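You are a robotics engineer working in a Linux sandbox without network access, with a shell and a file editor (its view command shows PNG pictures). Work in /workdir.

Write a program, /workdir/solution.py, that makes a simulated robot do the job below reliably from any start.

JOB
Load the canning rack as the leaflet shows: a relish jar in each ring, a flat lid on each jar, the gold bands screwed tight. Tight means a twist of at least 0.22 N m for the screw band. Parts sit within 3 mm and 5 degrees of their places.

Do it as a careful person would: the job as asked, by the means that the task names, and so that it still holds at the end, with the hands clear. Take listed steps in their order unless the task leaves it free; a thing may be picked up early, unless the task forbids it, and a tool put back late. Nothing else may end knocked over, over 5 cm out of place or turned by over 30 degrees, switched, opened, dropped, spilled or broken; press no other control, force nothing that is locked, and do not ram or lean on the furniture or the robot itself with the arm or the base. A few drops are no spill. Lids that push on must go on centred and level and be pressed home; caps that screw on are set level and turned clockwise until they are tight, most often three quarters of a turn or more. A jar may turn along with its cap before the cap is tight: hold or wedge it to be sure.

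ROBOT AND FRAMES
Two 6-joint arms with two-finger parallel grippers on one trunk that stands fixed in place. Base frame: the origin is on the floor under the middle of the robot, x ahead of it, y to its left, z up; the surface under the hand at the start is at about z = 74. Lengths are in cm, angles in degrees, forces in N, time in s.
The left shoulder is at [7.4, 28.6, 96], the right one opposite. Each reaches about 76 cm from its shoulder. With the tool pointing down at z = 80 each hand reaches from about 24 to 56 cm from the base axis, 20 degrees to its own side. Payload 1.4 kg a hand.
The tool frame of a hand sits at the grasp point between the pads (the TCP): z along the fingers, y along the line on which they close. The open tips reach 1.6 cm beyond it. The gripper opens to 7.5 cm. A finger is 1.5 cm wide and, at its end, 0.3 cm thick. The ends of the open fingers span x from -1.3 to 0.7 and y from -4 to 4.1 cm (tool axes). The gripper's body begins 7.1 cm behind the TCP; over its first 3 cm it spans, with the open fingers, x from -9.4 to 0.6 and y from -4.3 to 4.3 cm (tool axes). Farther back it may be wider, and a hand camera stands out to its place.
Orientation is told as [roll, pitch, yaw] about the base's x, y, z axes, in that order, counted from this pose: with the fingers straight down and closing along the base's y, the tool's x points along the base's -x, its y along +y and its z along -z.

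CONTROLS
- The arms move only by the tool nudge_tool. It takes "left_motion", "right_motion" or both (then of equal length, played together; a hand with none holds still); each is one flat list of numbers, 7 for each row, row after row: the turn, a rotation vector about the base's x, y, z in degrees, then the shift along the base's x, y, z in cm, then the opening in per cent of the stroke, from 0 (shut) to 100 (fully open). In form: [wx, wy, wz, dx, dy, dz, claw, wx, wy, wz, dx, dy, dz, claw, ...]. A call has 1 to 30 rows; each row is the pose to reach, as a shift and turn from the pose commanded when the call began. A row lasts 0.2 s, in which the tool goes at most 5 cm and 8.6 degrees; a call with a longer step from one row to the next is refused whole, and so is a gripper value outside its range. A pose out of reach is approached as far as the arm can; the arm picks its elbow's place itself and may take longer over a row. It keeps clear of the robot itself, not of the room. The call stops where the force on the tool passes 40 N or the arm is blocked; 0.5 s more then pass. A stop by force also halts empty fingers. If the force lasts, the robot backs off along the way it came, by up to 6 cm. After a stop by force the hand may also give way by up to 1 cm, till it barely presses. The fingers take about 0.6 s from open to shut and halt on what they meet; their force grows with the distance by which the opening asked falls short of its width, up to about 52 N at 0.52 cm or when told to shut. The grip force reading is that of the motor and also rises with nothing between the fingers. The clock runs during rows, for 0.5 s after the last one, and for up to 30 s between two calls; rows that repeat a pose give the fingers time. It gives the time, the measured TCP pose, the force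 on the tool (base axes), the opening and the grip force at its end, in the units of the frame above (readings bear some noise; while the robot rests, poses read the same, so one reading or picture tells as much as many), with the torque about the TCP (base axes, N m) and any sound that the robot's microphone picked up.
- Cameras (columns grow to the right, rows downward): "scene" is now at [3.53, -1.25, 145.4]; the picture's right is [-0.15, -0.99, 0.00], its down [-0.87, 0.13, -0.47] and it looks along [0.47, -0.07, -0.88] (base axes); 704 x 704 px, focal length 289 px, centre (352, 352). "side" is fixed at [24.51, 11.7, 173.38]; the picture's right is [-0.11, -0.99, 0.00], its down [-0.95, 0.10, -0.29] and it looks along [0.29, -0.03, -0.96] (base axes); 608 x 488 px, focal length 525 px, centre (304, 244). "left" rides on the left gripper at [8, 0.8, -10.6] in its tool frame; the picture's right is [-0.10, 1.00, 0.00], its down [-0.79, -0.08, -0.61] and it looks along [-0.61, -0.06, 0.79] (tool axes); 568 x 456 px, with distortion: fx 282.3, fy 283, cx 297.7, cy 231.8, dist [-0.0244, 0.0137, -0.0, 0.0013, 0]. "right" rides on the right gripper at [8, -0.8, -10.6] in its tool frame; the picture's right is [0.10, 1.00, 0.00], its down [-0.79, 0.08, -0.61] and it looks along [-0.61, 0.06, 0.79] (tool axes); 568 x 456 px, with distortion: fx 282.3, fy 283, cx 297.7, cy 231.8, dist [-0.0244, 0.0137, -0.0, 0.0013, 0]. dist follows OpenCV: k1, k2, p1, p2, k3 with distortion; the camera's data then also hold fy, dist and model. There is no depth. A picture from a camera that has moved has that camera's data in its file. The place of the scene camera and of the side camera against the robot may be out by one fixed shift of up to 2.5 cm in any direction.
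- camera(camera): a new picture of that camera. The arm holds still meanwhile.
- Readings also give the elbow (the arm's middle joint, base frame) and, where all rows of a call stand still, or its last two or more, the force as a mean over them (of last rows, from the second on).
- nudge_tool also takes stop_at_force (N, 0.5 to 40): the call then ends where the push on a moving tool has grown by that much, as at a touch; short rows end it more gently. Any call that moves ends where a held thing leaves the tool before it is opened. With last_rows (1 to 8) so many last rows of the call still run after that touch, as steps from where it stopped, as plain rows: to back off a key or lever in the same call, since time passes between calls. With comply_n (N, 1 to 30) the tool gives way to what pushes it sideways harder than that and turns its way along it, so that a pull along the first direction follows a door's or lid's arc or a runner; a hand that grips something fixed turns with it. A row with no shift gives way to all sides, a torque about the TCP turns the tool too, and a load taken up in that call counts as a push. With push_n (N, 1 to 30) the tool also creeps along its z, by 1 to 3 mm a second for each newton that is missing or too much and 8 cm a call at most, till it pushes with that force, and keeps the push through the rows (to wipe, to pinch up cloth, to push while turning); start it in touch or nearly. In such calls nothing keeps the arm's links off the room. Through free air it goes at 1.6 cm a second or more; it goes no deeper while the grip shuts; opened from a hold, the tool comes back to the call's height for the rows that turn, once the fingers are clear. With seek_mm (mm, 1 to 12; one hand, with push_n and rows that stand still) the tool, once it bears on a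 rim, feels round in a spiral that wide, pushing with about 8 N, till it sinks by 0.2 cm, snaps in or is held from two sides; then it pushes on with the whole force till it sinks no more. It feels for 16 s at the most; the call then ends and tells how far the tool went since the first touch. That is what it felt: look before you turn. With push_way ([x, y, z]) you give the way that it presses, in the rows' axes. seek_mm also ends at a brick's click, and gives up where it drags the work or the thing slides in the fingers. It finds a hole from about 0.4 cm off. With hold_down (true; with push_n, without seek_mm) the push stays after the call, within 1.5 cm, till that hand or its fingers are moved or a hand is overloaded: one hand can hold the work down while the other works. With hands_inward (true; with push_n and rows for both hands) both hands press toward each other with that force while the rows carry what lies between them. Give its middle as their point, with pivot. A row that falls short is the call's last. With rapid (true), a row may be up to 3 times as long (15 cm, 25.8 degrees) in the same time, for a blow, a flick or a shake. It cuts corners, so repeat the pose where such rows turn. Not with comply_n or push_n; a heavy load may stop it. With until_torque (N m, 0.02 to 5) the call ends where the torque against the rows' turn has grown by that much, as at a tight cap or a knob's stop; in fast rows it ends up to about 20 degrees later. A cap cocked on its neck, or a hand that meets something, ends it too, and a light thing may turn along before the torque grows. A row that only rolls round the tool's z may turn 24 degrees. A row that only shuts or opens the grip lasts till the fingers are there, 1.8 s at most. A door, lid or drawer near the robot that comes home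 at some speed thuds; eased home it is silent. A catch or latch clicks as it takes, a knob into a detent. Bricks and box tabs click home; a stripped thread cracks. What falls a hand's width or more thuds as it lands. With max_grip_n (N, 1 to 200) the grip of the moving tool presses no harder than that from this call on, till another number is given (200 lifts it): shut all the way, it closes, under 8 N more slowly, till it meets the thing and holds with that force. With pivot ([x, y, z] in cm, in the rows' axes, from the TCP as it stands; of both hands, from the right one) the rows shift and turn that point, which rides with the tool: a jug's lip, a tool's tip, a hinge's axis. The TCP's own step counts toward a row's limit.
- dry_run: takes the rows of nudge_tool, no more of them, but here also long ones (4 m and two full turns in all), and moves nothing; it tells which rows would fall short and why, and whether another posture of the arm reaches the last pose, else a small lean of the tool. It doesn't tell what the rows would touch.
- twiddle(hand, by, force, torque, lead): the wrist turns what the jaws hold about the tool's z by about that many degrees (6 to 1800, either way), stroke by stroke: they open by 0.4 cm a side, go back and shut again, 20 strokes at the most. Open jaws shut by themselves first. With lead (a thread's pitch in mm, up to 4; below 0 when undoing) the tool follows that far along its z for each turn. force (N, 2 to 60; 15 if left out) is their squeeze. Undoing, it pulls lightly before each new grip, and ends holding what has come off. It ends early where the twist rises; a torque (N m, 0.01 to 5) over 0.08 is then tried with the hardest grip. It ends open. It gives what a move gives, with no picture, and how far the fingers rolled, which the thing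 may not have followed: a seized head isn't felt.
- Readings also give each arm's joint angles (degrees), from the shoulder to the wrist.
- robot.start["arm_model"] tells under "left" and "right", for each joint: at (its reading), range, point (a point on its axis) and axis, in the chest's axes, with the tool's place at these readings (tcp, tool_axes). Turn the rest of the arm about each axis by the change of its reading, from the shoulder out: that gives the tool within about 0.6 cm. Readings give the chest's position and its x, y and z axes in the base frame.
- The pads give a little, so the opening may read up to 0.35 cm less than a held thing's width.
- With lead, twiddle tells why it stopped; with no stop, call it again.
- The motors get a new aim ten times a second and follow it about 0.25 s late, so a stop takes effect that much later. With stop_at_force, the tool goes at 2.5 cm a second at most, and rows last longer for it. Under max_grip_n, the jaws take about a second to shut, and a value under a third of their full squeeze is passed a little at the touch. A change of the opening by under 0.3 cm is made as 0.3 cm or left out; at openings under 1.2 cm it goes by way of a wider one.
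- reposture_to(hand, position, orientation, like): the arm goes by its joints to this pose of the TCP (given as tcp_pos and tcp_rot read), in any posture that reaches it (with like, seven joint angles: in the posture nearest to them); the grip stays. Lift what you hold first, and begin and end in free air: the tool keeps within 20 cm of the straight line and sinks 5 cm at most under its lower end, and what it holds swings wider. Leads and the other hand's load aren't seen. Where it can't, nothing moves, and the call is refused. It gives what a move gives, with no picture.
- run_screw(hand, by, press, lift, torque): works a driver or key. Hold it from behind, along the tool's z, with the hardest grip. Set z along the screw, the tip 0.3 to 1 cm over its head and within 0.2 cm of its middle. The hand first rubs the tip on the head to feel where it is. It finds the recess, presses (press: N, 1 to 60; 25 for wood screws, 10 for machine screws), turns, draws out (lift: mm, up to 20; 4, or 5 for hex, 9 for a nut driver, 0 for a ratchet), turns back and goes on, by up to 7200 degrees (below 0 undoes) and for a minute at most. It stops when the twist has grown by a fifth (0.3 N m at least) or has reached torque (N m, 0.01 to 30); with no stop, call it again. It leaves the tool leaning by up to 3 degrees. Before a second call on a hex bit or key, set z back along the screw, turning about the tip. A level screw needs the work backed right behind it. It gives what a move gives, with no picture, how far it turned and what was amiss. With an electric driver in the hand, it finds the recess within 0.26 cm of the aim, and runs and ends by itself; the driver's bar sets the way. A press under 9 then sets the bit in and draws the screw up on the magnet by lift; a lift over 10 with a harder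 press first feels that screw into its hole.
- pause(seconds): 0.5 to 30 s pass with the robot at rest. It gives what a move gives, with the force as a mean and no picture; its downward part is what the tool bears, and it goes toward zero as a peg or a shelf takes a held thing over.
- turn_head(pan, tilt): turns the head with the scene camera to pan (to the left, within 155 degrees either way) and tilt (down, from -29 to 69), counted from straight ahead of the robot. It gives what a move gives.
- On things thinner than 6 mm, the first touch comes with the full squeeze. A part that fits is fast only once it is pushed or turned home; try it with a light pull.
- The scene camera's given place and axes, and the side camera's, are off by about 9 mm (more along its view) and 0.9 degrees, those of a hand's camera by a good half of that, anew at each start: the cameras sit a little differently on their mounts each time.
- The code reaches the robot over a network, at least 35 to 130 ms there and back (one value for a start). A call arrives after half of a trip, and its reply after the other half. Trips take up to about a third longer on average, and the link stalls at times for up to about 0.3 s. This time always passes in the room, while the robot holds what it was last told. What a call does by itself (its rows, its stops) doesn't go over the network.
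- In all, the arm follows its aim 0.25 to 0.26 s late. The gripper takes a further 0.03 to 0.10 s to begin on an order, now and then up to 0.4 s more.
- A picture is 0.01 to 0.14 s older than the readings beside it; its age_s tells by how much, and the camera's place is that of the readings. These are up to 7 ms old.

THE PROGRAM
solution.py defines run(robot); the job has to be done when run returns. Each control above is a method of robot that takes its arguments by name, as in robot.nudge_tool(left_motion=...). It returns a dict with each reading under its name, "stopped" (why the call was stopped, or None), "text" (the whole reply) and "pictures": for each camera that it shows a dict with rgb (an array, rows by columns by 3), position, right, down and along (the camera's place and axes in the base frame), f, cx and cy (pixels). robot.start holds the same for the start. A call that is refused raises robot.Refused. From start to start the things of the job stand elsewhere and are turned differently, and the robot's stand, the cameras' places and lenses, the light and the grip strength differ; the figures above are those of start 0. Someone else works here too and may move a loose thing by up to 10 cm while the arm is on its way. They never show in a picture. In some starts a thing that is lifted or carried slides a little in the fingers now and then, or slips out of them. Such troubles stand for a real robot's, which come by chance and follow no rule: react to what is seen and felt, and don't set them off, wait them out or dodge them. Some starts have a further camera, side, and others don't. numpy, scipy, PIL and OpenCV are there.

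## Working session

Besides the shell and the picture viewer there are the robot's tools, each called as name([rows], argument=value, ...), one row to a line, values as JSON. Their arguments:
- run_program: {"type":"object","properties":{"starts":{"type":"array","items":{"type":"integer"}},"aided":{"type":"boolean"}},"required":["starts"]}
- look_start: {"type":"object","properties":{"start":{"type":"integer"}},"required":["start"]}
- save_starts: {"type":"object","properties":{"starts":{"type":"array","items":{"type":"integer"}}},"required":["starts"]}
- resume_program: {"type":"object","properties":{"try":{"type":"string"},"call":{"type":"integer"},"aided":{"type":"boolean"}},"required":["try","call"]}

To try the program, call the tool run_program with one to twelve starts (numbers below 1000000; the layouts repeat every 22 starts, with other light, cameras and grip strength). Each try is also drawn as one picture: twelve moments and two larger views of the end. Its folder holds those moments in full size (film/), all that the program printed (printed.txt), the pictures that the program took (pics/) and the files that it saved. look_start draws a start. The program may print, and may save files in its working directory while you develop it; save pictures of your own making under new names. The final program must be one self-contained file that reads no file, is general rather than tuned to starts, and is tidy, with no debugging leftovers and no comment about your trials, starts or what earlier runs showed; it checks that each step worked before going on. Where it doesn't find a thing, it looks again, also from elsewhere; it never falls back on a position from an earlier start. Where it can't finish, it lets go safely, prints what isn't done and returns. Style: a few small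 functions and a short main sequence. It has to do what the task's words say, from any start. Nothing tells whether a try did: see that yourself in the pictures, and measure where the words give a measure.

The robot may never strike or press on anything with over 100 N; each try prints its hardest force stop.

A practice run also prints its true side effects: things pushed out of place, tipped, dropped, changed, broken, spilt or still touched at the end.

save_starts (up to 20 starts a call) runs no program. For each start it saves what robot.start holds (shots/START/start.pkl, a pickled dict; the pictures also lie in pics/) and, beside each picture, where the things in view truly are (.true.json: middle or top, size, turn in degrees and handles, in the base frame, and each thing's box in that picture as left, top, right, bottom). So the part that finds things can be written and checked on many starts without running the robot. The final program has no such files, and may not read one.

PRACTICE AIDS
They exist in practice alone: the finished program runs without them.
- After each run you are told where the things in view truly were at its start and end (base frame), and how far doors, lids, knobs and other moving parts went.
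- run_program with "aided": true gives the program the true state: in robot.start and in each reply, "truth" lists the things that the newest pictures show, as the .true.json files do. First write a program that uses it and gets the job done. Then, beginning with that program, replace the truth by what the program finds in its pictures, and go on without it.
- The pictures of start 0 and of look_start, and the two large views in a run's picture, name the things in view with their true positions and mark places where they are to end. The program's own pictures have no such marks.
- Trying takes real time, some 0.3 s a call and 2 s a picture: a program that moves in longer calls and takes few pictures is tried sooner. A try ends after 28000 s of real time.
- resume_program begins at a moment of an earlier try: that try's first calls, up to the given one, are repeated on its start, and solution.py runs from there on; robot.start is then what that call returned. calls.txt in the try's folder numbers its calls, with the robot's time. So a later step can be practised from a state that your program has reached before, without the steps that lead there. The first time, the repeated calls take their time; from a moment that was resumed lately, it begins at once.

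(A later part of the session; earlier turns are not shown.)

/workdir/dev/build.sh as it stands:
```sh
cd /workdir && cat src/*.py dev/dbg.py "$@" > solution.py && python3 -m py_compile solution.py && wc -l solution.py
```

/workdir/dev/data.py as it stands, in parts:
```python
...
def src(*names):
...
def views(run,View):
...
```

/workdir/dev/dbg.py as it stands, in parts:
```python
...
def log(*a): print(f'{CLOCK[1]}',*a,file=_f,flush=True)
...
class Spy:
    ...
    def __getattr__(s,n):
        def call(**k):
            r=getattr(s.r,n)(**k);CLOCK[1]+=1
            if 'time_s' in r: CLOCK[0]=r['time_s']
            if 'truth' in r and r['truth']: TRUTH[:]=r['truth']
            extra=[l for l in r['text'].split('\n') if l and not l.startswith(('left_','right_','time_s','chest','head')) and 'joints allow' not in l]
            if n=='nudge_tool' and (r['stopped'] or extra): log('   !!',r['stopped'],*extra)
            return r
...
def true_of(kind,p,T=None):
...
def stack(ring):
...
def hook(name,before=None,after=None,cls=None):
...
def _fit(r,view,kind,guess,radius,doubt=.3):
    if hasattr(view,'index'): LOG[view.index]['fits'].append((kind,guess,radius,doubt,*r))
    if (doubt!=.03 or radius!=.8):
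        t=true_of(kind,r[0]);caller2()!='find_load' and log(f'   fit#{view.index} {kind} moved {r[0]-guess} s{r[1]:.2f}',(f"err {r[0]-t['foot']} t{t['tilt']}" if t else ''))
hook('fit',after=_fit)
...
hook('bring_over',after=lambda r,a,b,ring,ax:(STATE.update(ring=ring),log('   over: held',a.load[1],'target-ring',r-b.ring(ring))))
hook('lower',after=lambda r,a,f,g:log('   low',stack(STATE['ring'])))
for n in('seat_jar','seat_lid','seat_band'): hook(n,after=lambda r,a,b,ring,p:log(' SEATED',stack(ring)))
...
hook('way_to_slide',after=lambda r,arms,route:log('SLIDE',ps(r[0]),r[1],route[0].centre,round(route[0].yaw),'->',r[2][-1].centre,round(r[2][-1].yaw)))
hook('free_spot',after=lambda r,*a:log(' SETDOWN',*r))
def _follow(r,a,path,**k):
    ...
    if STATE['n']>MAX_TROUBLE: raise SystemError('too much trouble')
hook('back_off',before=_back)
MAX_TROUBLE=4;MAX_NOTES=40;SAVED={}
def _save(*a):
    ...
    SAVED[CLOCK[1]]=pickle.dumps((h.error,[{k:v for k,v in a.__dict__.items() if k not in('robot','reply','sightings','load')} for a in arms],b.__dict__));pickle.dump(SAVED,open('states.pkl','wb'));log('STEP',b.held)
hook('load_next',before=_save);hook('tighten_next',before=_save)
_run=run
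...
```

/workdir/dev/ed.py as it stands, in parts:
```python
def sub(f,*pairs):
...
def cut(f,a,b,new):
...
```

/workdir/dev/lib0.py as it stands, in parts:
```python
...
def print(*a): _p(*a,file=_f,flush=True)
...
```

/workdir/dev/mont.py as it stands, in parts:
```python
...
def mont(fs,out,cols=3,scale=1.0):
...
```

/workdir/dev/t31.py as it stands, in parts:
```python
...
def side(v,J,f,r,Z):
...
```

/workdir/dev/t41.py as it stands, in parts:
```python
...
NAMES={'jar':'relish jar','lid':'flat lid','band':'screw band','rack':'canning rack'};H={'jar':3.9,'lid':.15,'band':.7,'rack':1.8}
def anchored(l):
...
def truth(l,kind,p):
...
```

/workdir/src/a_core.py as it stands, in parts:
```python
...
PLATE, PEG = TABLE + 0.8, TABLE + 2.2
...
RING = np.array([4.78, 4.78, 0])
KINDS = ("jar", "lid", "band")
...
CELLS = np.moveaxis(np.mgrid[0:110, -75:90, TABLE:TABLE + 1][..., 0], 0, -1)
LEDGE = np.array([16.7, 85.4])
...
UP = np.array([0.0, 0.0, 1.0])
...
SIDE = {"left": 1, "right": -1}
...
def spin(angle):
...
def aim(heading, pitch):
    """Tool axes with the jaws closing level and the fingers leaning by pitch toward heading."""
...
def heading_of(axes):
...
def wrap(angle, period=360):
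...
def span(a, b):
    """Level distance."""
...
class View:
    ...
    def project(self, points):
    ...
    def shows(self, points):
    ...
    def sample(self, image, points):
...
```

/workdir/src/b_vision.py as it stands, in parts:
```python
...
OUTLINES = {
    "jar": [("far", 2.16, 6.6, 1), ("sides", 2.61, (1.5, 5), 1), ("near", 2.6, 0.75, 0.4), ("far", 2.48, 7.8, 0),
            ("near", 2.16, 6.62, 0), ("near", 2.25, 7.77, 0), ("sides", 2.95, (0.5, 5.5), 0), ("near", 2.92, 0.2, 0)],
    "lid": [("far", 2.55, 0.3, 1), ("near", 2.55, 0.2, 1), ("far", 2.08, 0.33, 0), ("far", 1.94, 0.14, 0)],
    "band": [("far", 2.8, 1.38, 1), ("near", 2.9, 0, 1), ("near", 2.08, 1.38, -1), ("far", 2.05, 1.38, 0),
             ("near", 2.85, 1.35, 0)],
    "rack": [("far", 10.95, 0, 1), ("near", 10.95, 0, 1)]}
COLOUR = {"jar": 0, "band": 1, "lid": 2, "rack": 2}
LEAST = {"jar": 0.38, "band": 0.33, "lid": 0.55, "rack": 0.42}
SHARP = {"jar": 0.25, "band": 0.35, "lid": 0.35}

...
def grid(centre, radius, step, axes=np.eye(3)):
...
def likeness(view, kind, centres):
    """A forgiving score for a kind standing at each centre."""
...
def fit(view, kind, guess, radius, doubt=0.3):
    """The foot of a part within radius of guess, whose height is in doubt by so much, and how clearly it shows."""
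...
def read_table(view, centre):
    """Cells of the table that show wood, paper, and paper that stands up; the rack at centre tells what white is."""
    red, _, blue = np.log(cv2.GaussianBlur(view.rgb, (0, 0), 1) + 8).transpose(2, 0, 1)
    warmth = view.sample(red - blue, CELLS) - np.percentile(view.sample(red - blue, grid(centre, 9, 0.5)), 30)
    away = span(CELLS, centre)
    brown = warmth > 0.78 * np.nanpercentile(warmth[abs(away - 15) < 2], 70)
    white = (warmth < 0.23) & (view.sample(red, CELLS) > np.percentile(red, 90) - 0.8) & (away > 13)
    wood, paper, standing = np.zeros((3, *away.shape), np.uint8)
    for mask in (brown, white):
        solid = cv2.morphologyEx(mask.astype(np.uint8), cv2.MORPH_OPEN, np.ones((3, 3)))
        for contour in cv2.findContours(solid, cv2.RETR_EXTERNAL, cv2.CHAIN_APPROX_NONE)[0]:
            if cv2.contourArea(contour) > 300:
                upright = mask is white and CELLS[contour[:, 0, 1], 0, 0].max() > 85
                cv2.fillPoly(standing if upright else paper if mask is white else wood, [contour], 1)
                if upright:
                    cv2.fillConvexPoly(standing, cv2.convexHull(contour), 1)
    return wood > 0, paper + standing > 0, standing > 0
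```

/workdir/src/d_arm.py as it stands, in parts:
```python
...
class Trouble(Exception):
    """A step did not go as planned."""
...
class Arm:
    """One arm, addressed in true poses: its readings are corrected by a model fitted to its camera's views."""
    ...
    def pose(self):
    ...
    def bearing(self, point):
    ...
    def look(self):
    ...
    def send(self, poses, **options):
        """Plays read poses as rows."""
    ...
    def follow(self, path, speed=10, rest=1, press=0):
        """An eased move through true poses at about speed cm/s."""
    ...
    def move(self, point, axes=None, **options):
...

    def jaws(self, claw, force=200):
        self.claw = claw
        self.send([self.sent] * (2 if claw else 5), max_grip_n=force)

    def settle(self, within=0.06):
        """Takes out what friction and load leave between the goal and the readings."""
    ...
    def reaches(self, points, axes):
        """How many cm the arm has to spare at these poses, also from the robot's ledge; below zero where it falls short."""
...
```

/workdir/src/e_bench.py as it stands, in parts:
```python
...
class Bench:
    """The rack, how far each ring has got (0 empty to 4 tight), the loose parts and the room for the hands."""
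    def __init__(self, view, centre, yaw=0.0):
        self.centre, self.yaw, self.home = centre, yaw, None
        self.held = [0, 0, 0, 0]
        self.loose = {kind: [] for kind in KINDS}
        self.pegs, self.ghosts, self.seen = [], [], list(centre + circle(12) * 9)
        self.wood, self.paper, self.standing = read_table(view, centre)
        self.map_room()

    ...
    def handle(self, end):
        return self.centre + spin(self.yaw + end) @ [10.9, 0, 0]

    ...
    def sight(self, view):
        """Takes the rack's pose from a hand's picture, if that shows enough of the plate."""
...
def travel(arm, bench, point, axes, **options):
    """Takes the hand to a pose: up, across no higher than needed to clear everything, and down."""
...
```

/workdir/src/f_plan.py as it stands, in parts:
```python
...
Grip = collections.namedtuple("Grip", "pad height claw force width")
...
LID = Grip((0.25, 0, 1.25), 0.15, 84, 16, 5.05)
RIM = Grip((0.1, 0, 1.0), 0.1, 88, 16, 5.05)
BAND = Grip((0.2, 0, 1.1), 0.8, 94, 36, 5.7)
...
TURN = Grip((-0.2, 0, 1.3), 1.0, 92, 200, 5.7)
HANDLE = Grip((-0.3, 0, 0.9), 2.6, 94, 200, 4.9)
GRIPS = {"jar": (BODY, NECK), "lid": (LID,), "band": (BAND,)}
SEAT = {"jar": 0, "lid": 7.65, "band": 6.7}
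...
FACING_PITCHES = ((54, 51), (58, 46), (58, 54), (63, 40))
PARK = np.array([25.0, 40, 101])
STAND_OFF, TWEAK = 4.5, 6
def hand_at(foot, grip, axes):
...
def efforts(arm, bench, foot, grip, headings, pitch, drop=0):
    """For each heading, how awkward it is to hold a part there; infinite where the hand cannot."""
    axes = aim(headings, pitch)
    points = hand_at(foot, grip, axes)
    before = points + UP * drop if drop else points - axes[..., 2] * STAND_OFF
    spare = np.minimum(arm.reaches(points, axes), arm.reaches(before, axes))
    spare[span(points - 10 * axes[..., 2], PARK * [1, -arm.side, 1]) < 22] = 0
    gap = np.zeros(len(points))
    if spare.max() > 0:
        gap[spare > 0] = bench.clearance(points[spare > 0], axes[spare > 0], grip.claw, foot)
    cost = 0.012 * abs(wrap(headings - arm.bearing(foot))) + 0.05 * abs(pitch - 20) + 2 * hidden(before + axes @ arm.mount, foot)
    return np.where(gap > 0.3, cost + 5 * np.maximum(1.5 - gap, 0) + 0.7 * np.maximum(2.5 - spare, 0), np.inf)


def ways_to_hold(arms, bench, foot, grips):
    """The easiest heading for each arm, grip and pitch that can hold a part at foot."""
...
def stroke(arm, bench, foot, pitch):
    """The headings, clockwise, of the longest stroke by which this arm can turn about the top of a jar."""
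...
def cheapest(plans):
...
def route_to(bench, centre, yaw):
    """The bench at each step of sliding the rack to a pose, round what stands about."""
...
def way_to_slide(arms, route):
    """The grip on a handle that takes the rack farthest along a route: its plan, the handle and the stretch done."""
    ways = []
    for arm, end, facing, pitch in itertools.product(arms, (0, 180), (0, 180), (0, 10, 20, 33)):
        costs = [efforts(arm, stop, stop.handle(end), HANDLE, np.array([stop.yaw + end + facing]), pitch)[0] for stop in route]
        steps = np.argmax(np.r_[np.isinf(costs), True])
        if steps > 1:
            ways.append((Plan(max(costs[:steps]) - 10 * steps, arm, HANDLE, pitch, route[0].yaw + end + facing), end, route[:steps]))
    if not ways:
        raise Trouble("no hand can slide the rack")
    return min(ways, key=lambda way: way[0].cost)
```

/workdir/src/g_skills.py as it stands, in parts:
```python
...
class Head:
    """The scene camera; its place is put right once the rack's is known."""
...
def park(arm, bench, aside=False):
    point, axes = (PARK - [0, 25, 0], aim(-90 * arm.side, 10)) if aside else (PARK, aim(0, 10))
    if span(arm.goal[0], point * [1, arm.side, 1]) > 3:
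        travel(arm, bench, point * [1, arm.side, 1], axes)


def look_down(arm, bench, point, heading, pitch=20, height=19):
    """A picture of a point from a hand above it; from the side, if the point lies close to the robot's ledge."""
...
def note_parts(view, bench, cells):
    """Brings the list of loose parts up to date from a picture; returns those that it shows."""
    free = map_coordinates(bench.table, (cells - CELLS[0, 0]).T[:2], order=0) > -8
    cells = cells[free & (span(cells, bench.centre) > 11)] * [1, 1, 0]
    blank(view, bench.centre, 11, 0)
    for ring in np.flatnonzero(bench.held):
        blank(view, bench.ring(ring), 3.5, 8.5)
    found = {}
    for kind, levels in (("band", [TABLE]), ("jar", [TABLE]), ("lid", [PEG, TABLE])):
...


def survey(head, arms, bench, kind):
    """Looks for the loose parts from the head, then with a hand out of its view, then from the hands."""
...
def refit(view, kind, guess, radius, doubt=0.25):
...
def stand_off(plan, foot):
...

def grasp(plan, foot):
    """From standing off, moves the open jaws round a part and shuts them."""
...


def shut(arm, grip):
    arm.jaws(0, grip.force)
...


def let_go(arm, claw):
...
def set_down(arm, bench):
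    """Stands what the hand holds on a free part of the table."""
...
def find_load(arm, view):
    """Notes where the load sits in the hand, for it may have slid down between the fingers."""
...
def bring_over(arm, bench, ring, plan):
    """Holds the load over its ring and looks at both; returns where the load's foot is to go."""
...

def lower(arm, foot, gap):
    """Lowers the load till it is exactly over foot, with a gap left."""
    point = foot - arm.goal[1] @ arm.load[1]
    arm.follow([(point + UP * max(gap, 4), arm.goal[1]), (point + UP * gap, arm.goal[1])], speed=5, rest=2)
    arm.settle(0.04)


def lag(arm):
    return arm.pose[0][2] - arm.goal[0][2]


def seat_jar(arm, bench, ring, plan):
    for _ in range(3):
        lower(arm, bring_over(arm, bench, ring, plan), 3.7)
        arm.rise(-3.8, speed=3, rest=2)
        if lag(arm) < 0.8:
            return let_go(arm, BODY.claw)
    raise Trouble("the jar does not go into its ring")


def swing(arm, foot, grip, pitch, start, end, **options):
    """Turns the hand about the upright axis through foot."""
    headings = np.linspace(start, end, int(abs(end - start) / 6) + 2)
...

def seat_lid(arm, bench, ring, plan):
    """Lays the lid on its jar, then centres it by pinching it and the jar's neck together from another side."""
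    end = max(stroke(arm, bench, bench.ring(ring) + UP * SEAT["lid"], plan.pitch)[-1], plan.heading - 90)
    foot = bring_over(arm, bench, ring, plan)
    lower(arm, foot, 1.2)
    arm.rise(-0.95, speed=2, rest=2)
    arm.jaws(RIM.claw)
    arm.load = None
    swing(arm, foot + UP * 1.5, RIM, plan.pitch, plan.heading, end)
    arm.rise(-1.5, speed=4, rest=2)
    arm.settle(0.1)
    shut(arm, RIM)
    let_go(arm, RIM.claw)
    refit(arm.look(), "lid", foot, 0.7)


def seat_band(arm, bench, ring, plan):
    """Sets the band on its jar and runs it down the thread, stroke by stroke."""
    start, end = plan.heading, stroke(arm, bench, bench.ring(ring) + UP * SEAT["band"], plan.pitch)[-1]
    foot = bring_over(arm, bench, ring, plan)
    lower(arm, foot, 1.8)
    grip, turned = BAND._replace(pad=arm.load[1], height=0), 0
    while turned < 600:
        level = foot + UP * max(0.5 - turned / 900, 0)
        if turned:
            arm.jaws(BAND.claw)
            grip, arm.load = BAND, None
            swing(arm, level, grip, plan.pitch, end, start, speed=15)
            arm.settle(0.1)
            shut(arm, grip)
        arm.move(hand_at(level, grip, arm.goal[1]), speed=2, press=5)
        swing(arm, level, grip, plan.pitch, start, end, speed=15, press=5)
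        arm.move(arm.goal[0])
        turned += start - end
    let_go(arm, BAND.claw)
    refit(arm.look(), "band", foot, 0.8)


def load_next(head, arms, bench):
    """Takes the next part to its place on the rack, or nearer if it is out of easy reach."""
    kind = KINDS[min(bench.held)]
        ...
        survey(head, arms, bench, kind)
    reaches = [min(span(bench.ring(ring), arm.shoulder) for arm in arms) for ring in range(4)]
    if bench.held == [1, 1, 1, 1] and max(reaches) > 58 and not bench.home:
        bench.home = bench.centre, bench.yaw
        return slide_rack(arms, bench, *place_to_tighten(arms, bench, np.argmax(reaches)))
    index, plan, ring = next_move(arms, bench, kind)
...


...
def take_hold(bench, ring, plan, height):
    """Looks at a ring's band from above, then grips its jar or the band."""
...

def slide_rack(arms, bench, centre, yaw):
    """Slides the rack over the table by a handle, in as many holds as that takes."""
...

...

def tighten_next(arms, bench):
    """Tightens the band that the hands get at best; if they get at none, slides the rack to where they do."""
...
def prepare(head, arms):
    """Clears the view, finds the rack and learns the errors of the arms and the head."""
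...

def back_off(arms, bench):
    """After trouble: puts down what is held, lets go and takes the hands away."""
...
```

```bash
cd /workdir; grep -n "leant on" runs/026_start9/out.txt | awk '{print $1}' | cut -d: -f2 | awk 'NR==1{s=$1;p=$1;next} $1>p+6{printf "%s-%s ",s,p;s=$1} {p=$1} END{print s"-"p}'; grep -E "NEXT|STEP" runs/026_start9/out.txt | cut -c1-70 | head -24 | paste - -; sed -n '133,137p' runs/026_start9/calls.txt | cut -c1-200; cd dev; python3 - <<'E'
from data import *
fs=sorted(glob.glob('/workdir/runs/026_start9/film/*'))
mont([cv2.imread(fs[i]) for i in (2,6)]+[cv2.imread(f) for f in glob.glob('/workdir/shots/9/pics/*side.png')],'/workdir/view/a.png',3)
E
```

```text
135-142 149-149 159-161 169-169 203-440 447-448 456-458
28 STEP [0, 0, 0, 0]	29 NEXT jar [55.25 26.6  74.  ] l p20 h-4 c0.0 ring 2
32 STEP [0, 0, 0, 0]	32 NEXT jar [51.83 35.85 73.99] l p20 h7 c0.0 ring 2
59 STEP [0, 0, 1, 0]	59 NEXT jar [46.85 28.66 73.99] l p20 h-2 c0.0 ring 3
80 STEP [0, 0, 1, 1]	80 NEXT jar [28.87 33.58 74.  ] l p20 h39 c0.4 ring 0
105 STEP [1, 0, 1, 1]	105 NEXT jar [40.9  37.98 74.01] l p25 h73 c1.0 ring 1
132 STEP [1, 1, 1, 1]	132 NEXT lid [ 37.89 -17.5   76.2 ] r p20 h21 c4.1 ring 2
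168 STEP [1, 1, 2, 1]	168 NEXT lid [ 30.11 -14.76  73.99] l p14 h-22 c0.9 ring 3
202 STEP [1, 1, 2, 2]	202 NEXT lid [ 36.55 -25.57  76.2 ] r p20 h8 c4.1 ring 1
235 STEP [1, 2, 2, 2]	235 NEXT lid [ 28.22 -24.31  76.2 ] r p20 h44 c4.5 ring 0
267 STEP [2, 2, 2, 2]	267 NEXT band [ 53.2  -18.76  74.  ] r p20 h13 c0.0 ring 2
331 STEP [2, 2, 3, 2]	331 NEXT band [ 61.85 -20.    74.  ] r p35 h10 c0.8 ring 3
366 STEP [2, 2, 3, 2]	366 NEXT band [ 64.85 -31.13  73.99] r p35 h-1 c0.8 ring 3
133 250.9 s nudge_tool
134 252.2 s nudge_tool
135 255.7 s nudge_tool
136 255.9 s camera
137 259.3 s nudge_tool
```

View /workdir/view/a.png

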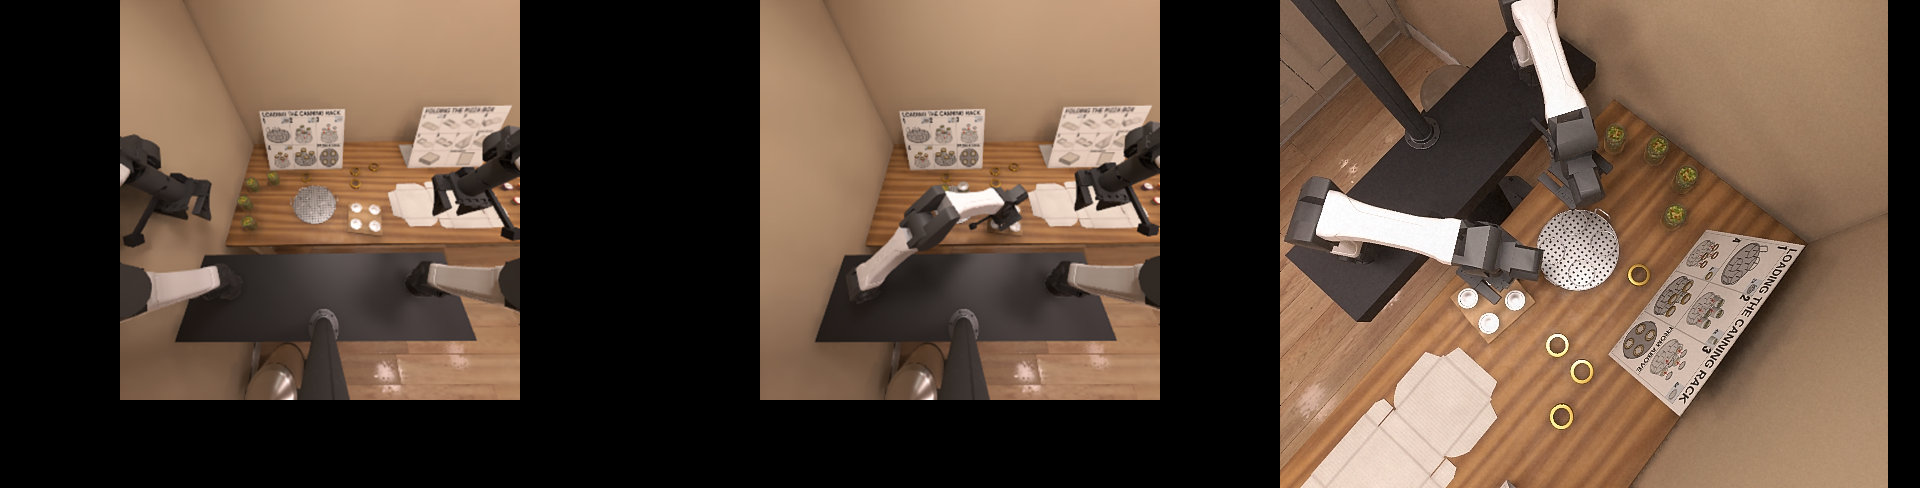

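```bash
cd /workdir; awk '$1>=95' runs/026_start1/out.txt | cut -c1-250 | head -16; awk '$1>=236' runs/026_start6/out.txt | grep -E "note|STEP|NEXT|TROUB" | cut -c1-150 | head -14; python3 - <<'E'
import pickle,numpy as np
np.set_printoptions(precision=2,suppress=True)
S=pickle.load(open('runs/026_start1/states.pkl','rb'));k=max(S);h,A,B=pickle.loads(S[k]);print(k,A[0]['read'],A[0]['sent'][0],A[0]['goal'][0])
E
```

```text
95  note#22  j(56,43)1.9 [1, 4, 4]
95  plan l p45 h64 c1.9 -> l p45 h-21 c5.7
98    fit#23 jar moved [-0.09 -0.29  0.  ] s0.58 err [ 1.02 -1.79  0.  ] t0
104    shut w5.79 trim[0.21 0.12 0.43]
108    fit#24 jar moved [ 0. -0.  0.] s0.48 err [-0.22 -0.96 -0.07] t1
108    sight#24 True err [-0.16 -1.22  0.  ] -2.4
108    over: held [3.2  0.02 4.26] target-ring [0. 0. 0.]
113    low  jar [-0.19 -0.06  3.8 ] y102 t1 rack [39. 12.] -88
116  SEATED  jar [ 0.11 -0.26  0.  ] y102 t0 rack [39. 12.] -88
116 STEP [1, 1, 1, 1]
116 NEXT lid [ 25.02 -10.92  76.2 ] l p20 h-65 c4.1 ring 2
118    !! None left hand out of reach, approached as far as the arm can: row 1 (row 1: the arm would meet the robot's body; short by 0.5 cm and 0.0 degrees)
118 TROUBLE the left arm stopped: out of reach @ ['load_next', 'find_again', 'look_down', 'travel', 'follow', 'send']
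120    !! None left hand out of reach, approached as far as the arm can: row 1 (row 1: the arm would meet the robot's body; short by 0.4 cm and 0.0 degrees)
Traceback (most recent call last):
  File "solution.py", line 1273, in run
237  note#37  l(25,-22)0.9 b(29,-30)1.0 [0, 1, 4]
267 STEP [2, 1, 2, 2]
269  note#41  b(28,-30)1.6 b(42,-24)1.3 b(43,-44)1.3 b(61,-15)0.9 [0, 0, 4]
271  note#42  b(28,-30)1.6 b(42,-24)1.3 b(43,-44)1.3 b(61,-15)0.9 [0, 0, 4]
274  note#43  b(43,-44)1.3 b(61,-15)0.9 b(28,-30)1.6 [0, 0, 4]
276  note#44  b(43,-25)1.1 [0, 0, 4]
279  note#45  [0, 0, 4]
281  note#46  b(62,-14)1.9 [0, 0, 4]
284  note#47  b(43,-24)1.4 b(62,-14)1.6 [0, 0, 4]
287  note#48  [0, 0, 4]
289  note#49  [0, 0, 4]
292  note#50  b(62,-14)1.6 [0, 0, 4]
295  note#51  [0, 0, 4]
298  note#52  b(43,-25)1.3 [0, 0, 4]
116 (array([31.64,  8.52, 82.08]), array([[-0.71,  0.31,  0.64],
       [ 0.22,  0.95, -0.21],
       [-0.67, -0.01, -0.74]])) [31.31  8.76 82.22] [30.35  7.39 83.16]
```

```bash
cd /workdir/dev; python3 ov.py full 026_start6 41 43 37; python3 - <<'E'
from data import *
globals().update(src())
S=pickle.load(open('/workdir/runs/026_start6/states.pkl','rb'));h,A,B=pickle.loads(S[267]);b=Bench.__new__(Bench);b.__dict__.update(B);print(b.pegs,b.ghosts,b.table[19,75-16],b.paper[19,75-16])
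L=views('026_start6',View)
for i in (41,43,37):
    v=L[i]['view'];c=grid(np.array([19,-16.2,PEG]),3,.3);s=likeness(v,'lid',c);print(i,v.point,c[s.argmax()],s.max(),v.project(c[s.argmax()]))
E
```

```text
[array([ 31.02, -15.29,  76.23]), array([24.94, -9.62, 76.13]), array([ 24.74, -21.34,  76.31])] [] -20.0 True
41 [  2.91   1.15 145.68] [ 18.7 -14.7  76.2] 0.5849448227445062 [426.6 451.2]
43 [  2.91   1.15 145.68] [ 18.4 -14.7  76.2] 0.5959895474140311 [426.76 452.64]
37 [22.6  -7.44 95.29] [ 18.7 -15.6  76.2] 0.8165907353438651 [206.2   31.16]
```

View /workdir/view/a.png

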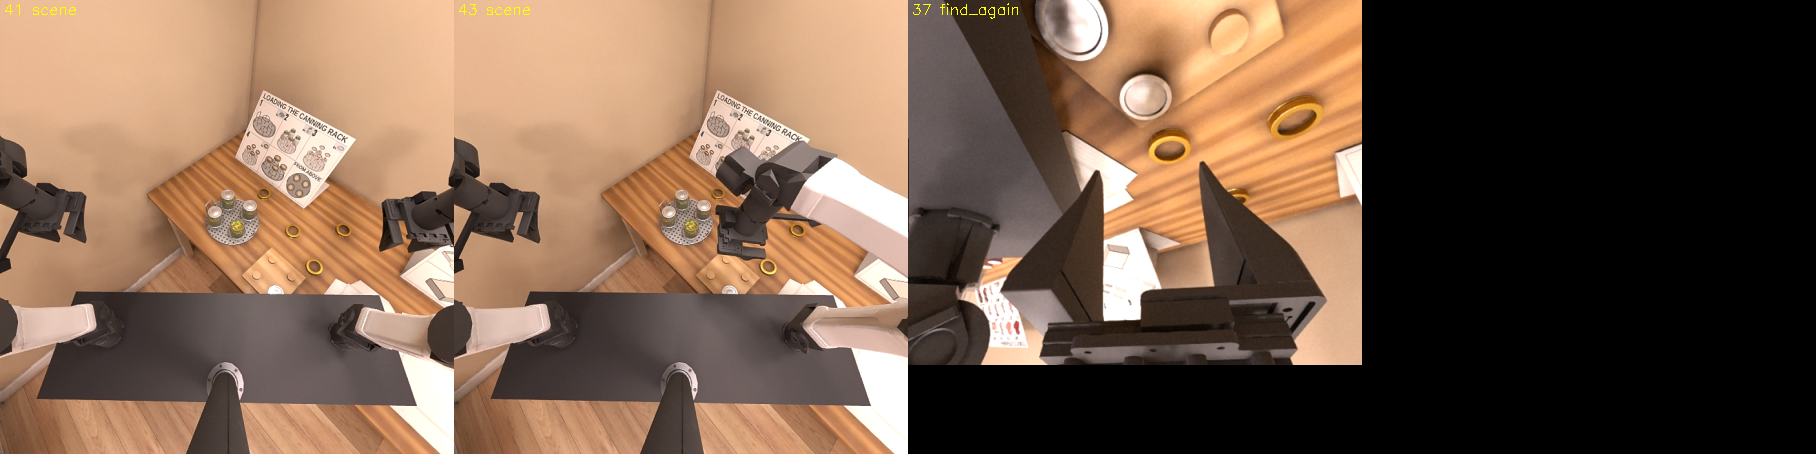

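```bash
cd /workdir; grep -v "leant on" runs/026_start9/out.txt | awk '$1>=400' | grep -E "note|STEP|NEXT|TROUB|plan" | cut -c1-150 | head -16; cd dev; cat > t45.py <<'E'
from t41 import *
O=set()
for r in ['026_start0','026_start1','026_start6','026_start7','026_start9','027_start0']:
    for l in pickle.load(open(f'/workdir/runs/{r}/log.pkl','rb')):
        T=l['truth'];R=[t for t in T if t['name']==NAMES['rack']]
        if R:
            for t in T:
                if t['name']==NAMES['jar'] and abs(t['centre'][2]-78.7)<.05 and t['tilt']==0:
                    d=(np.array(t['centre'])-R[0]['centre'])@spin(R[0]['yaw']);k=np.floor(np.degrees(np.arctan2(d[1],d[0]))/90);O.add(tuple((d@spin(90*k))[:2].round(2)))
O=np.array(list(O));e=O-4.78;r=np.hypot(*e.T);print(len(O),np.percentile(r,[10,25,50,75,90,100]))
for a in range(0,360,45):
    m=abs(wrap(np.degrees(np.arctan2(e[:,1],e[:,0]))-a))<22.5;print(a,np.sort(r[m])[::-1][:6].round(2))
E
python3 t45.py
```

```text
431 STEP [2, 2, 3, 3]
431 NEXT band [58.25  8.88 74.  ] l p45 h-52 c2.1 ring 0
435  note#53  b(58,8)1.5 b(54,6)1.6 [0, 0, 2]
435 TROUBLE the left hand cannot get at the band @ ['load_next', 'plan_for']
438 STEP [2, 2, 3, 3]
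438 NEXT band [53.83  6.13 74.  ] l p20 h3 c2.7 ring 0
441  note#54  b(58,8)1.4 [0, 0, 2]
441 STEP [2, 2, 3, 3]
441 NEXT band [58.3   8.42 74.  ] l p45 h-42 c2.3 ring 0
444  note#55  b(58,9)1.4 b(53,7)1.5 [0, 0, 2]
444 TROUBLE the left hand cannot get at the band @ ['load_next', 'plan_for']
447 STEP [2, 2, 3, 3]
447 NEXT band [53.48  6.68 74.  ] l p14 h14 c2.6 ring 0
450  note#56  b(58,8)1.5 [0, 0, 2]
450 STEP [2, 2, 3, 3]
450 NEXT band [58.23  8.42 74.  ] l p45 h-52 c2.1 ring 0
67 [0.11 0.18 0.25 0.28 0.3  0.36]
0 [0.35 0.29 0.29 0.27 0.26 0.24]
45 [0.31 0.3  0.3  0.29 0.27 0.25]
90 [0.36 0.34 0.34 0.32 0.29 0.29]
135 [0.28 0.22 0.21 0.2  0.14 0.04]
180 [0.24 0.22 0.18]
225 [0.3  0.28 0.25 0.21 0.17 0.11]
270 [0.29 0.27 0.26 0.25 0.24 0.12]
315 [0.32 0.28 0.28 0.22 0.21 0.18]
```

```bash
cd /workdir/dev; cat > t46.py <<'E'
from t41 import *
LL={}
def V(r,i,p,A):
    if r not in LL: LL[r]=views(r,View)
    v=LL[r][i]['view'];v.point,v.axes=p,A;return v
def ev(name,kind,items):
    E=[];rng=np.random.default_rng(0)
    for v,f in items:
        g=f+rng.normal(0,[.25,.25,.1]);p,s=fit(v,kind,g,.8,.25);d=f-v.point;E.append([*((p-f)@spin(np.degrees(np.arctan2(d[1],d[0])))),s])
    E=np.array(E);print(name,len(E),'mean',E.mean(0),'sd',E.std(0),'max',abs(E[:,:2]).max(0),'smin %.2f'%E[:,3].min())
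S=[(V(r,i,p,A),f) for r,i,p,A,f,b in pickle.load(open('/tmp/o43.pkl','rb')) if np.linalg.norm(p-f)<23.5]
COLOUR['body']=0
a=[("sides",2.6,(3.3,5.5),1),("sides",2.95,(.5,5.5),0),("near",2.2,6.6,0),("near",2.96,5.64,0),("near",2.92,.12,0)]
for n,o in dict(a=a+[("sides",2.6,(6.5,7.3),0)],b=a,c=[("sides",2.6,(.8,5.5),1)]+a[1:]+[("near",2.57,.77,.4)],d=[("sides",2.6,(.8,5.5),1),("sides",2.94,(.5,3),0),("sides",2.95,(3,5.6),0)]+a[2:]+[("near",2.57,.77,.4)]).items():
    OUTLINES['body']=o;ev(n,'body',S)
D=pickle.load(open('/tmp/o42.pkl','rb'));o0=dict(OUTLINES)
for kind in('band','lid'):
  I=[(V(r,i,p,A),f) for k,r,i,tag,load,held,f,p,A in D if k==kind and load==kind and np.linalg.norm(f-p)<16.5 and f[2]>82.6 and abs(V(r,i,p,A).project(f)[0]-290)<50]
  for k in(1,1.007):
    OUTLINES[kind]=[(p,r*k,h,w) for p,r,h,w in o0[kind]];ev(f'{kind} {k}',kind,I)
E
python3 t46.py
```

```text
a 46 mean [0.02 0.   0.07 0.52] sd [0.18 0.06 0.09 0.05] max [0.82 0.2 ] smin 0.37
b 46 mean [ 0.04  0.01 -0.01  0.51] sd [0.2  0.07 0.11 0.04] max [1.01 0.29] smin 0.42
c 46 mean [0.03 0.01 0.   0.5 ] sd [0.18 0.06 0.1  0.04] max [0.95 0.27] smin 0.41
d 46 mean [-0.01  0.01  0.02  0.52] sd [0.12 0.05 0.1  0.03] max [0.67 0.17] smin 0.41
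band 1 18 mean [-0.14  0.03  0.08  0.79] sd [0.12 0.08 0.12 0.03] max [0.37 0.17] smin 0.74
band 1.007 18 mean [-0.06  0.03  0.05  0.8 ] sd [0.12 0.08 0.11 0.03] max [0.3  0.17] smin 0.74
lid 1 46 mean [-0.05 -0.01  0.04  0.72] sd [0.07 0.06 0.07 0.05] max [0.25 0.18] smin 0.63
lid 1.007 46 mean [ 0.03 -0.01 -0.01  0.72] sd [0.07 0.06 0.07 0.05] max [0.19 0.18] smin 0.63
```

```bash
cd /workdir/dev; cat ed.py; python3 - <<'E'
from ed import *
sub('src/b_vision.py',
'''    "lid": [("far", 2.55, 0.3, 1), ("near", 2.55, 0.2, 1), ("far", 2.08, 0.33, 0), ("far", 1.94, 0.14, 0)],
    "band": [("far", 2.8, 1.38, 1), ("near", 2.9, 0, 1), ("near", 2.08, 1.38, -1), ("far", 2.05, 1.38, 0),
             ("near", 2.85, 1.35, 0)],''',
'''    "body": [("sides", 2.6, (0.8, 5.5), 1), ("near", 2.57, 0.77, 0.4), ("sides", 2.94, (0.5, 3), 0),
             ("sides", 2.95, (3, 5.6), 0), ("near", 2.2, 6.6, 0), ("near", 2.96, 5.64, 0), ("near", 2.92, 0.12, 0)],
    "lid": [("far", 2.56, 0.3, 1), ("near", 2.56, 0.2, 1), ("far", 2.09, 0.33, 0), ("far", 1.95, 0.14, 0)],
    "band": [("far", 2.83, 1.38, 1), ("near", 2.93, 0, 1), ("near", 2.1, 1.38, -1), ("far", 2.07, 1.38, 0),
             ("near", 2.88, 1.35, 0)],''',
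'COLOUR = {"jar": 0, ','COLOUR = {"jar": 0, "body": 0, ',
'SHARP = {"jar": 0.25, ','SHARP = {"jar": 0.25, "body": 0.25, ',
'''    white = (warmth < 0.23) & (view.sample(red, CELLS) > np.percentile(red, 90) - 0.8) & (away > 13)
''','''    white = (warmth < 0.23) & (view.sample(red, CELLS) > np.percentile(red, 90) - 0.8)
    white &= (away > 13) & (CELLS[..., 0] > LEDGE[0] + 4)
''')
sub('src/e_bench.py','[10.9, 0, 0]','[11.25, 0, 0]',
'self.centre, self.yaw, self.home = centre, yaw, None','self.centre, self.yaw, self.home = centre, yaw, (centre, yaw)')
sub('src/f_plan.py',
'RIM = Grip((0.1, 0, 1.0), 0.1, 88, 16, 5.05)','RIM = Grip((0.1, 0, 1.0), 0.1, 94, 16, 5.25)',
'HANDLE = Grip((-0.3, 0, 0.9), 2.6, 94, 200, 4.9)','HANDLE = Grip((-0.6, 0, -0.2), 4.3, 45, 200, 0.3)',
'PARK = np.array([25.0, 40, 101])','PARK = np.array([25.0, 34, 101])',
'''    before = points + UP * drop if drop else points - axes[..., 2] * STAND_OFF
    spare = np.minimum(arm.reaches(points, axes), arm.reaches(before, axes))
    spare[span(points - 10 * axes[..., 2], PARK * [1, -arm.side, 1]) < 22] = 0
''','''    before = points - axes[..., 2] * STAND_OFF
    spare = np.min([arm.reaches(stop, axes) for stop in [points, before] + [points + UP * drop] * (drop > 0)], axis=0)
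    spare[span(points - 10 * axes[..., 2], PARK * [1, -arm.side, 1]) < 18] = 0
''',
'(0, 180), (0, 180), (0, 10, 20, 33)','(0, 180), (90, 270), (0, 10, 20, 33)')
g='src/g_skills.py'
sub(g,'(PARK - [0, 25, 0], aim','(PARK - [0, 19, 0], aim',
'''    free = map_coordinates(bench.table, (cells - CELLS[0, 0]).T[:2], order=0) > -8
''','''    free = map_coordinates(bench.table, (cells - CELLS[0, 0]).T[:2], order=0) > -8
    for peg in bench.pegs:
        free |= span(cells, peg) < 13.5
''')
cut(g,'def lower(arm, foot, gap):','def lag(arm):','''def lower(arm, foot, gap):
    """Lowers the load till it is exactly over foot, with a gap left."""
    point, axes = foot - arm.goal[1] @ arm.load[1], arm.goal[1]
    corner = max(gap, min(arm.goal[0][2] - point[2], 4))
    arm.follow([(point + UP * corner, axes), (point + UP * gap, axes)], speed=5, rest=2)
    arm.settle(0.04)


def line_up(arm, foot, gap):
    """Brings a lid or band close over its jar and lines the two up by sight; returns where its foot is to go."""
    seat = UP * SEAT[arm.load[0]]
    for _ in range(4):
        lower(arm, foot, gap)
        view = arm.look()
        find_load(arm, view)
        foot = refit(view, "body", foot - seat, 0.8) + seat
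        if span(foot, view.tool[0] + view.tool[1] @ arm.load[1]) < 0.12:
            break
    return foot


''')
cut(g,'def seat_lid(','def load_next(','''def seat_lid(arm, bench, ring, plan):
    """Lays the lid on its jar and, while it lies off centre, nudges it home between the fingers."""
    foot = line_up(arm, bring_over(arm, bench, ring, plan), 1.2)
    arm.move(foot + UP * 0.75 - arm.goal[1] @ arm.load[1], speed=2, rest=2)
    let_go(arm, RIM.claw)
    headings = np.array(stroke(arm, bench, foot, plan.pitch) or [plan.heading])
    for _ in range(4):
        view = arm.look()
        foot = refit(view, "body", foot - UP * SEAT["lid"], 0.8) + UP * SEAT["lid"]
        offset = refit(view, "lid", foot, 1.3, 0.1) - foot
        if np.linalg.norm(offset[:2]) < 0.3:
            return
        plan = plan._replace(grip=RIM, heading=headings[np.argmax(abs(aim(headings, 0)[..., 1] @ offset))])
        travel(arm, bench, *stand_off(plan, foot))
        approach(plan, foot)
        arm.jaws(RIM.width / 0.075)
        let_go(arm, RIM.claw)


def start_band(arm, foot):
    """Lowers the band over the lid and the jar's neck; returns where its foot is to go."""
    for shift in (0, 0.15, -0.15):
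        foot = line_up(arm, foot, 2.1)
        axes = arm.goal[1]
        arm.move(foot + spin(heading_of(axes)) @ [-shift, 0, 0.5] - axes @ arm.load[1], speed=2, rest=2, press=4)
        if lag(arm) < 0.4:
            return foot
    raise Trouble("the band does not go over the neck of its jar")


def seat_band(arm, bench, ring, plan):
    """Sets the band on its jar and runs it down the thread, stroke by stroke."""
    start, end = plan.heading, stroke(arm, bench, bench.ring(ring) + UP * SEAT["band"], plan.pitch)[-1]
    foot = start_band(arm, bring_over(arm, bench, ring, plan))
    grip, arm.load = BAND._replace(pad=arm.load[1], height=0), None
    for turned in np.arange(0, 600, start - end):
        level = foot + UP * max(0.5 - turned / 900, 0)
        if turned:
            arm.jaws(BAND.claw)
            grip = BAND
            swing(arm, level, grip, plan.pitch, end, start, speed=15)
            arm.settle(0.1)
            shut(arm, grip)
        arm.move(hand_at(level, grip, arm.goal[1]), speed=2, press=5)
        swing(arm, level, grip, plan.pitch, start, end, speed=15, press=5)
        arm.move(arm.goal[0])
    let_go(arm, BAND.claw)
    refit(arm.look(), "band", foot, 0.8)


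''')
cut(g,'def grasp(plan, foot):','def shut(','''def approach(plan, foot):
    """From standing off, moves the open jaws round a part."""
    axes = aim(plan.heading, plan.pitch)
    plan.arm.follow([stand_off(plan, foot), (hand_at(foot, plan.grip, axes), axes)], speed=4, rest=2)
    plan.arm.settle()


def grasp(plan, foot):
    approach(plan, foot)
    shut(plan.arm, plan.grip)


''')
sub(g,'''    reaches = [min(span(bench.ring(ring), arm.shoulder) for arm in arms) for ring in range(4)]
    if bench.held == [1, 1, 1, 1] and max(reaches) > 58 and not bench.home:
        bench.home = bench.centre, bench.yaw
''','''    reaches = [min(span(bench.ring(ring), arm.shoulder) for arm in arms) for ring in range(4)]
    if bench.held == [1, 1, 1, 1] and max(reaches) > 58 and span(bench.centre, bench.home[0]) < 3:
''')
cut(g,'def slide_rack(','def tighten_next(','''def view_rack(arm, bench):
    """A picture of the rack from above, from which its pose is taken."""
    for swing in (0, 45, -45, 90):
        view = look_down(arm, bench, bench.centre, arm.bearing(bench.centre) + swing * arm.side, 12, 26)
        if bench.sight(view):
            return view
    raise Trouble("the rack is not where it should be")


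def slide_rack(arms, bench, centre, yaw):
    """Slides the rack over the table by a handle, in as many holds as that takes."""
    for _ in range(6):
        if span(centre, bench.centre) < 1.5 and abs(wrap(yaw - bench.yaw)) < 6:
            return
        plan, end, route = way_to_slide(arms, route_to(bench, centre, yaw))
        arm, facing = plan.arm, plan.heading - bench.yaw
        park(arms[arms[0] is arm], bench)
        arm.jaws(HANDLE.claw)
        view_rack(arm, bench)
        plan = plan._replace(heading=bench.yaw + facing)
        travel(arm, bench, *stand_off(plan, bench.handle(end)))
        arm.settle(0.2)
        grasp(plan, bench.handle(end))
        turns = [aim(stop.yaw + facing, plan.pitch) for stop in route]
        try:
            arm.follow([(hand_at(stop.handle(end), HANDLE, axes), axes) for stop, axes in zip(route, turns)][1:], speed=3, rest=2)
            arm.settle(0.6)
        finally:
            point, axes = arm.pose
            bench.yaw += wrap(heading_of(axes) - facing - bench.yaw)
            bench.centre = bench.centre + (point + axes @ HANDLE.pad - bench.handle(end)) * [1, 1, 0]
        arm.relax()
        let_go(arm, HANDLE.claw)
        view_rack(arm, bench)
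        park(arm, bench)


''')
s=open('/workdir/'+g).read();s=s[:s.index('def back_off(')]+'''def centre_jar(arms, bench, ring, foot):
    """Grips a closed jar by its band and shifts it, by sight, to the middle of its ring."""
    plan = cheapest(ways_to_hold(arms, bench, foot, [BAND]).values())
    arm = plan.arm
    park(arms[arms[0] is arm], bench)
    take_hold(bench, ring, plan, SEAT["band"])
    for _ in range(4):
        view = arm.look()
        if not bench.sight(view):
            break
        offset = (refit(view, "body", bench.ring(ring), 0.6, 0.05) - bench.ring(ring)) * [1, 1, 0]
        if np.linalg.norm(offset) < 0.08:
            break
        arm.goal = view.tool[0] - offset, arm.goal[1]
        arm.settle(0.04)
    let_go(arm, BAND.claw)


def nearest_arm(arms, bench):
    """The arm that is nearer to the rack, with the other one parked."""
    arm, other = sorted(arms, key=lambda arm: span(bench.centre, arm.shoulder))
    park(other, bench)
    return arm


def centre_jars(arms, bench):
    """Sees to it that each jar stands in the middle of its ring."""
    for _ in range(3):
        view = view_rack(nearest_arm(arms, bench), bench)
        places = [bench.ring(ring) + UP * SEAT["band"] for ring in range(4)]
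        astray = [ring for ring in range(4) if span(refit(view, "band", places[ring], 0.6, 0.03), places[ring]) > 0.19]
        if not astray:
            return
        for ring in astray:
            centre_jar(arms, bench, ring, places[ring])


def recover(head, arms, bench):
    """After trouble: puts down what is held, takes the hands away and sees how things stand."""
    for arm in sorted(arms, key=lambda arm: -arm.pose[0][2]):
        arm.relax()
        if arm.load and arm.width > 4:
            arm.hop()
            set_down(arm, bench)
        elif span(arm.goal[0], PARK * [1, arm.side, 1]) > 3:
            arm.jaws(min(arm.width / 0.075 + 25, 94))
            arm.load = None
            arm.hop()
        park(arm, bench)
    view = view_rack(nearest_arm(arms, bench), bench)
    for ring in range(4):
        places = [grid(bench.ring(ring) + UP * SEAT[kind], 0.8, 0.2) for kind in KINDS]
        shown = [likeness(view, kind, centres).max() > SHOWN[kind] for kind, centres in zip(KINDS, places)]
        stage = max((i + 1 for i in range(3) if shown[i]), default=0)
        bench.held[ring] = 4 if (stage, bench.held[ring]) == (3, 4) else stage
    if min(bench.held) < 3:
        survey(head, arms, bench, KINDS[min(bench.held)])


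def work(head, arms, bench):
    """Does what is left of the job."""
    for _ in range(30):
        if min(bench.held) < 3:
            load_next(head, arms, bench)
        elif min(bench.held) < 4:
            tighten_next(arms, bench)
    if min(bench.held) < 4:
        raise Trouble("the work makes no headway")
    home, bench.home = bench.home, None
    if home and (span(home[0], bench.centre) > 3 or abs(wrap(home[1] - bench.yaw)) > 15):
        slide_rack(arms, bench, *home)
    centre_jars(arms, bench)
    for arm in arms:
        park(arm, bench)


def run(robot):
    head, arms, bench = Head(robot), [Arm(robot, name) for name in SIDE], None
    for _ in range(12):
        try:
            if bench:
                recover(head, arms, bench)
            bench = bench or prepare(head, arms)
            return work(head, arms, bench)
        except (Trouble, robot.Refused) as trouble:
            print(trouble)
'''
open('/workdir/'+g,'w').write(s)
sub('src/b_vision.py','SHARP = {','SHOWN = {"jar": 0.6, "band": 0.7, "lid": 0.7}\nSHARP = {')
sub('src/d_arm.py','''    def jaws(self''','''    def relax(self):
        """Stops pushing toward a goal that the hand has not reached."""
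        self.trim = np.zeros(6)
        self.move(*self.pose)

    def hop(self):
        """Goes up in one step, which also frees a hand that has come too near the robot's ledge."""
        self.send([(self.sent[0] + UP * 4, self.sent[1])] * 3)
        self.goal = self.pose

    def jaws(self''')
sub('dev/dbg.py',"hook('back_off',before=_back)","print=_back",
"if (doubt!=.03 or radius!=.8):\n        t=true_of(kind,r[0])","if (doubt!=.03 or radius!=.8):\n        t=true_of(kind.replace('body','jar'),r[0])",
"and 'joints allow' not in l]","and 'joints allow' not in l and not('leant on' in l and STATE.update(leant=STATE.get('leant',0)+1)or STATE.get('leant',0)>4 and 'leant on' in l)]",
"MAX_TROUBLE=4;MAX_NOTES=40","MAX_TROUBLE=4;MAX_NOTES=50",
"hook('load_next',before=_save);","hook('load_next',before=_save);hook('centre_jars',before=_save);",
"hook('free_spot'","""hook('start_band',after=lambda r,a,f:log(f'   started lag{lag(a):.2f}',stack(STATE['ring'])))
hook('line_up',before=lambda a,f,g:log(f'   line_up lag{lag(a):.2f}'),after=lambda r,a,f,g:log('   lined',stack(STATE['ring'])))
hook('centre_jar',before=lambda arms,b,ring,f:log('CENTRE',ring,stack(ring)),after=lambda r,arms,b,ring,f:log('  centred',stack(ring)))
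hook('view_rack',after=lambda v,a,b:log('  rings',b.held,*[np.array([likeness(v,k,grid(b.ring(i)+UP*SEAT[k],.8,.2)).max() for k in KINDS]) for i in range(4)]))
hook('recover',after=lambda r,h,a,b:log('RECOVERED',b.held))
hook('free_spot'""",
"hook('lower',after=lambda r,a,f,g:log('   low',stack(STATE['ring'])))","hook('lower',after=lambda r,a,f,g:a.load[0]=='jar' and log('   low',stack(STATE['ring'])))")
E
cat > t47.py <<'E'
from t41 import *
R=collections.defaultdict(list)
for r in ['026_start0','026_start6','026_start7','026_start9','028_start7']:
    for i,l in enumerate(views(r,View)):
        w=anchored(l) if l['tag']!='scene' else None
        if not w or l.get('load'): continue
        c=truth(l,'rack',UP);C=c['foot']
        for k in range(4):
            p=C+spin(c['yaw']+90*k)@RING;u=w.project(p+UP*8)
            if not(40<u[0]<530 and 20<u[1]<200 and w.shows(p)) or w.point[2]<94: continue
            st=[bool((t:=truth(l,q,p+UP*SEAT[q])) and np.linalg.norm(t['foot']-p-UP*SEAT[q])<1) for q in KINDS]
            R[sum(st)].append([likeness(w,q,grid(p+UP*SEAT[q],.8,.2)).max() for q in KINDS])
for k in sorted(R): print(k,len(R[k]),'min',np.min(R[k],0),'max',np.max(R[k],0))
E
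python3 t47.py; python3 t16.py 0 3 5 7 8 10 11 14 15 2>&1 | cut -c1-220
```

```text
def sub(f,*pairs):
    f='/workdir/'+f;s=open(f).read()
    for a,b in zip(pairs[::2],pairs[1::2]):
        assert s.count(a)==1,(f,a,s.count(a))
        s=s.replace(a,b)
    open(f,'w').write(s)
def cut(f,a,b,new):
    f='/workdir/'+f;s=open(f).read();assert s.count(a)==1,(a,s.count(a));i=s.index(a);j=s.index(b,i+1) if b else len(s)
    open(f,'w').write(s[:i]+new+s[j:])
1 13 min [0.44 0.14 0.2 ] max [0.71 0.4  0.4 ]
2 41 min [0.28 0.47 0.25] max [0.57 1.16 0.41]
3 36 min [0.15 0.18 0.31] max [0.65 0.85 1.11]
0 58,0,-138 4 [l p20 h-48 c-54.5 e0 -> 48,1,-153] 3:7.0 0:7.1 1:7.2 2:7.4 [l p20 h-63 c-54.5 e0 -> 58,0,-138]  3.1
3 32,41,-90 4 [l p0 h360 c-140.3 e180 -> 37,37,-201] [l p20 h69 c-175.2 e180 -> 38,35,-336] 2:7.5 [l p20 h-66 c-214.9 e180 -> 38,35,-171] 0:8.0 [l p20 h99 c-104.9 e180 -> 38,35,-246] 1:7.5 [l p0 h24 c-131.0 e180 -> 38,35
5 55,-2,-142 4 3:8.8 [l p20 h-52 c-45.2 e0 -> 48,-1,-157] 0:7.1 1:7.2 2:7.4 [l p20 h-67 c-45.2 e0 -> 55,-2,-142]  2.8
7 38,35,-90 4 3:9.3 [l p10 h360 c-142.8 e180 -> 36,33,-195] 1:7.6 [l p20 h75 c-125.1 e180 -> 36,33,-285] 2:7.6 [l p20 h-15 c-164.4 e180 -> 36,33,-165] 0:7.2 [l p20 h-75 c-105.1 e0 -> 38,35,-90]  7.9
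8 50,5,-136 4 0:7.4 3:8.3 2:9.6 [l p20 h-46 c-25.8 e0 -> 48,5,-151] 1:7.4 [l p20 h-61 c-25.8 e0 -> 50,5,-136]  2.6
10 54,4,-144 4 3:7.8 0:8.0 [l p20 h-54 c-45.5 e0 -> 50,3,-174] 1:7.8 2:8.0 [l p20 h-84 c-45.5 e0 -> 54,4,-144]  3.6
11 50,-0,-129 4 3:7.0 2:7.4 0:7.9 [r p20 h-39 c-25.2 e0 -> 48,-1,-114] 1:7.2 [r p20 h-24 c-25.2 e0 -> 50,-0,-129]  2.1
14 53,6,-90 4 3:7.1 2:7.1 [l p20 h360 c-35.7 e180 -> 48,3,-90] 0:7.2 1:7.6 [l p20 h360 c-35.7 e180 -> 53,6,-90]  3.3
15 44,-6,135 4 0:6.9 3:7.3 1:7.4 [r p20 h405 c-25.8 e0 -> 44,-5,120] 2:7.2 [r p20 h390 c-25.8 e0 -> 44,-6,135]  2.5
```

```bash
cd /workdir; sh dev/build.sh; python3 -m pyflakes solution.py 2>/dev/null | head
```

```text
1497 solution.py
```

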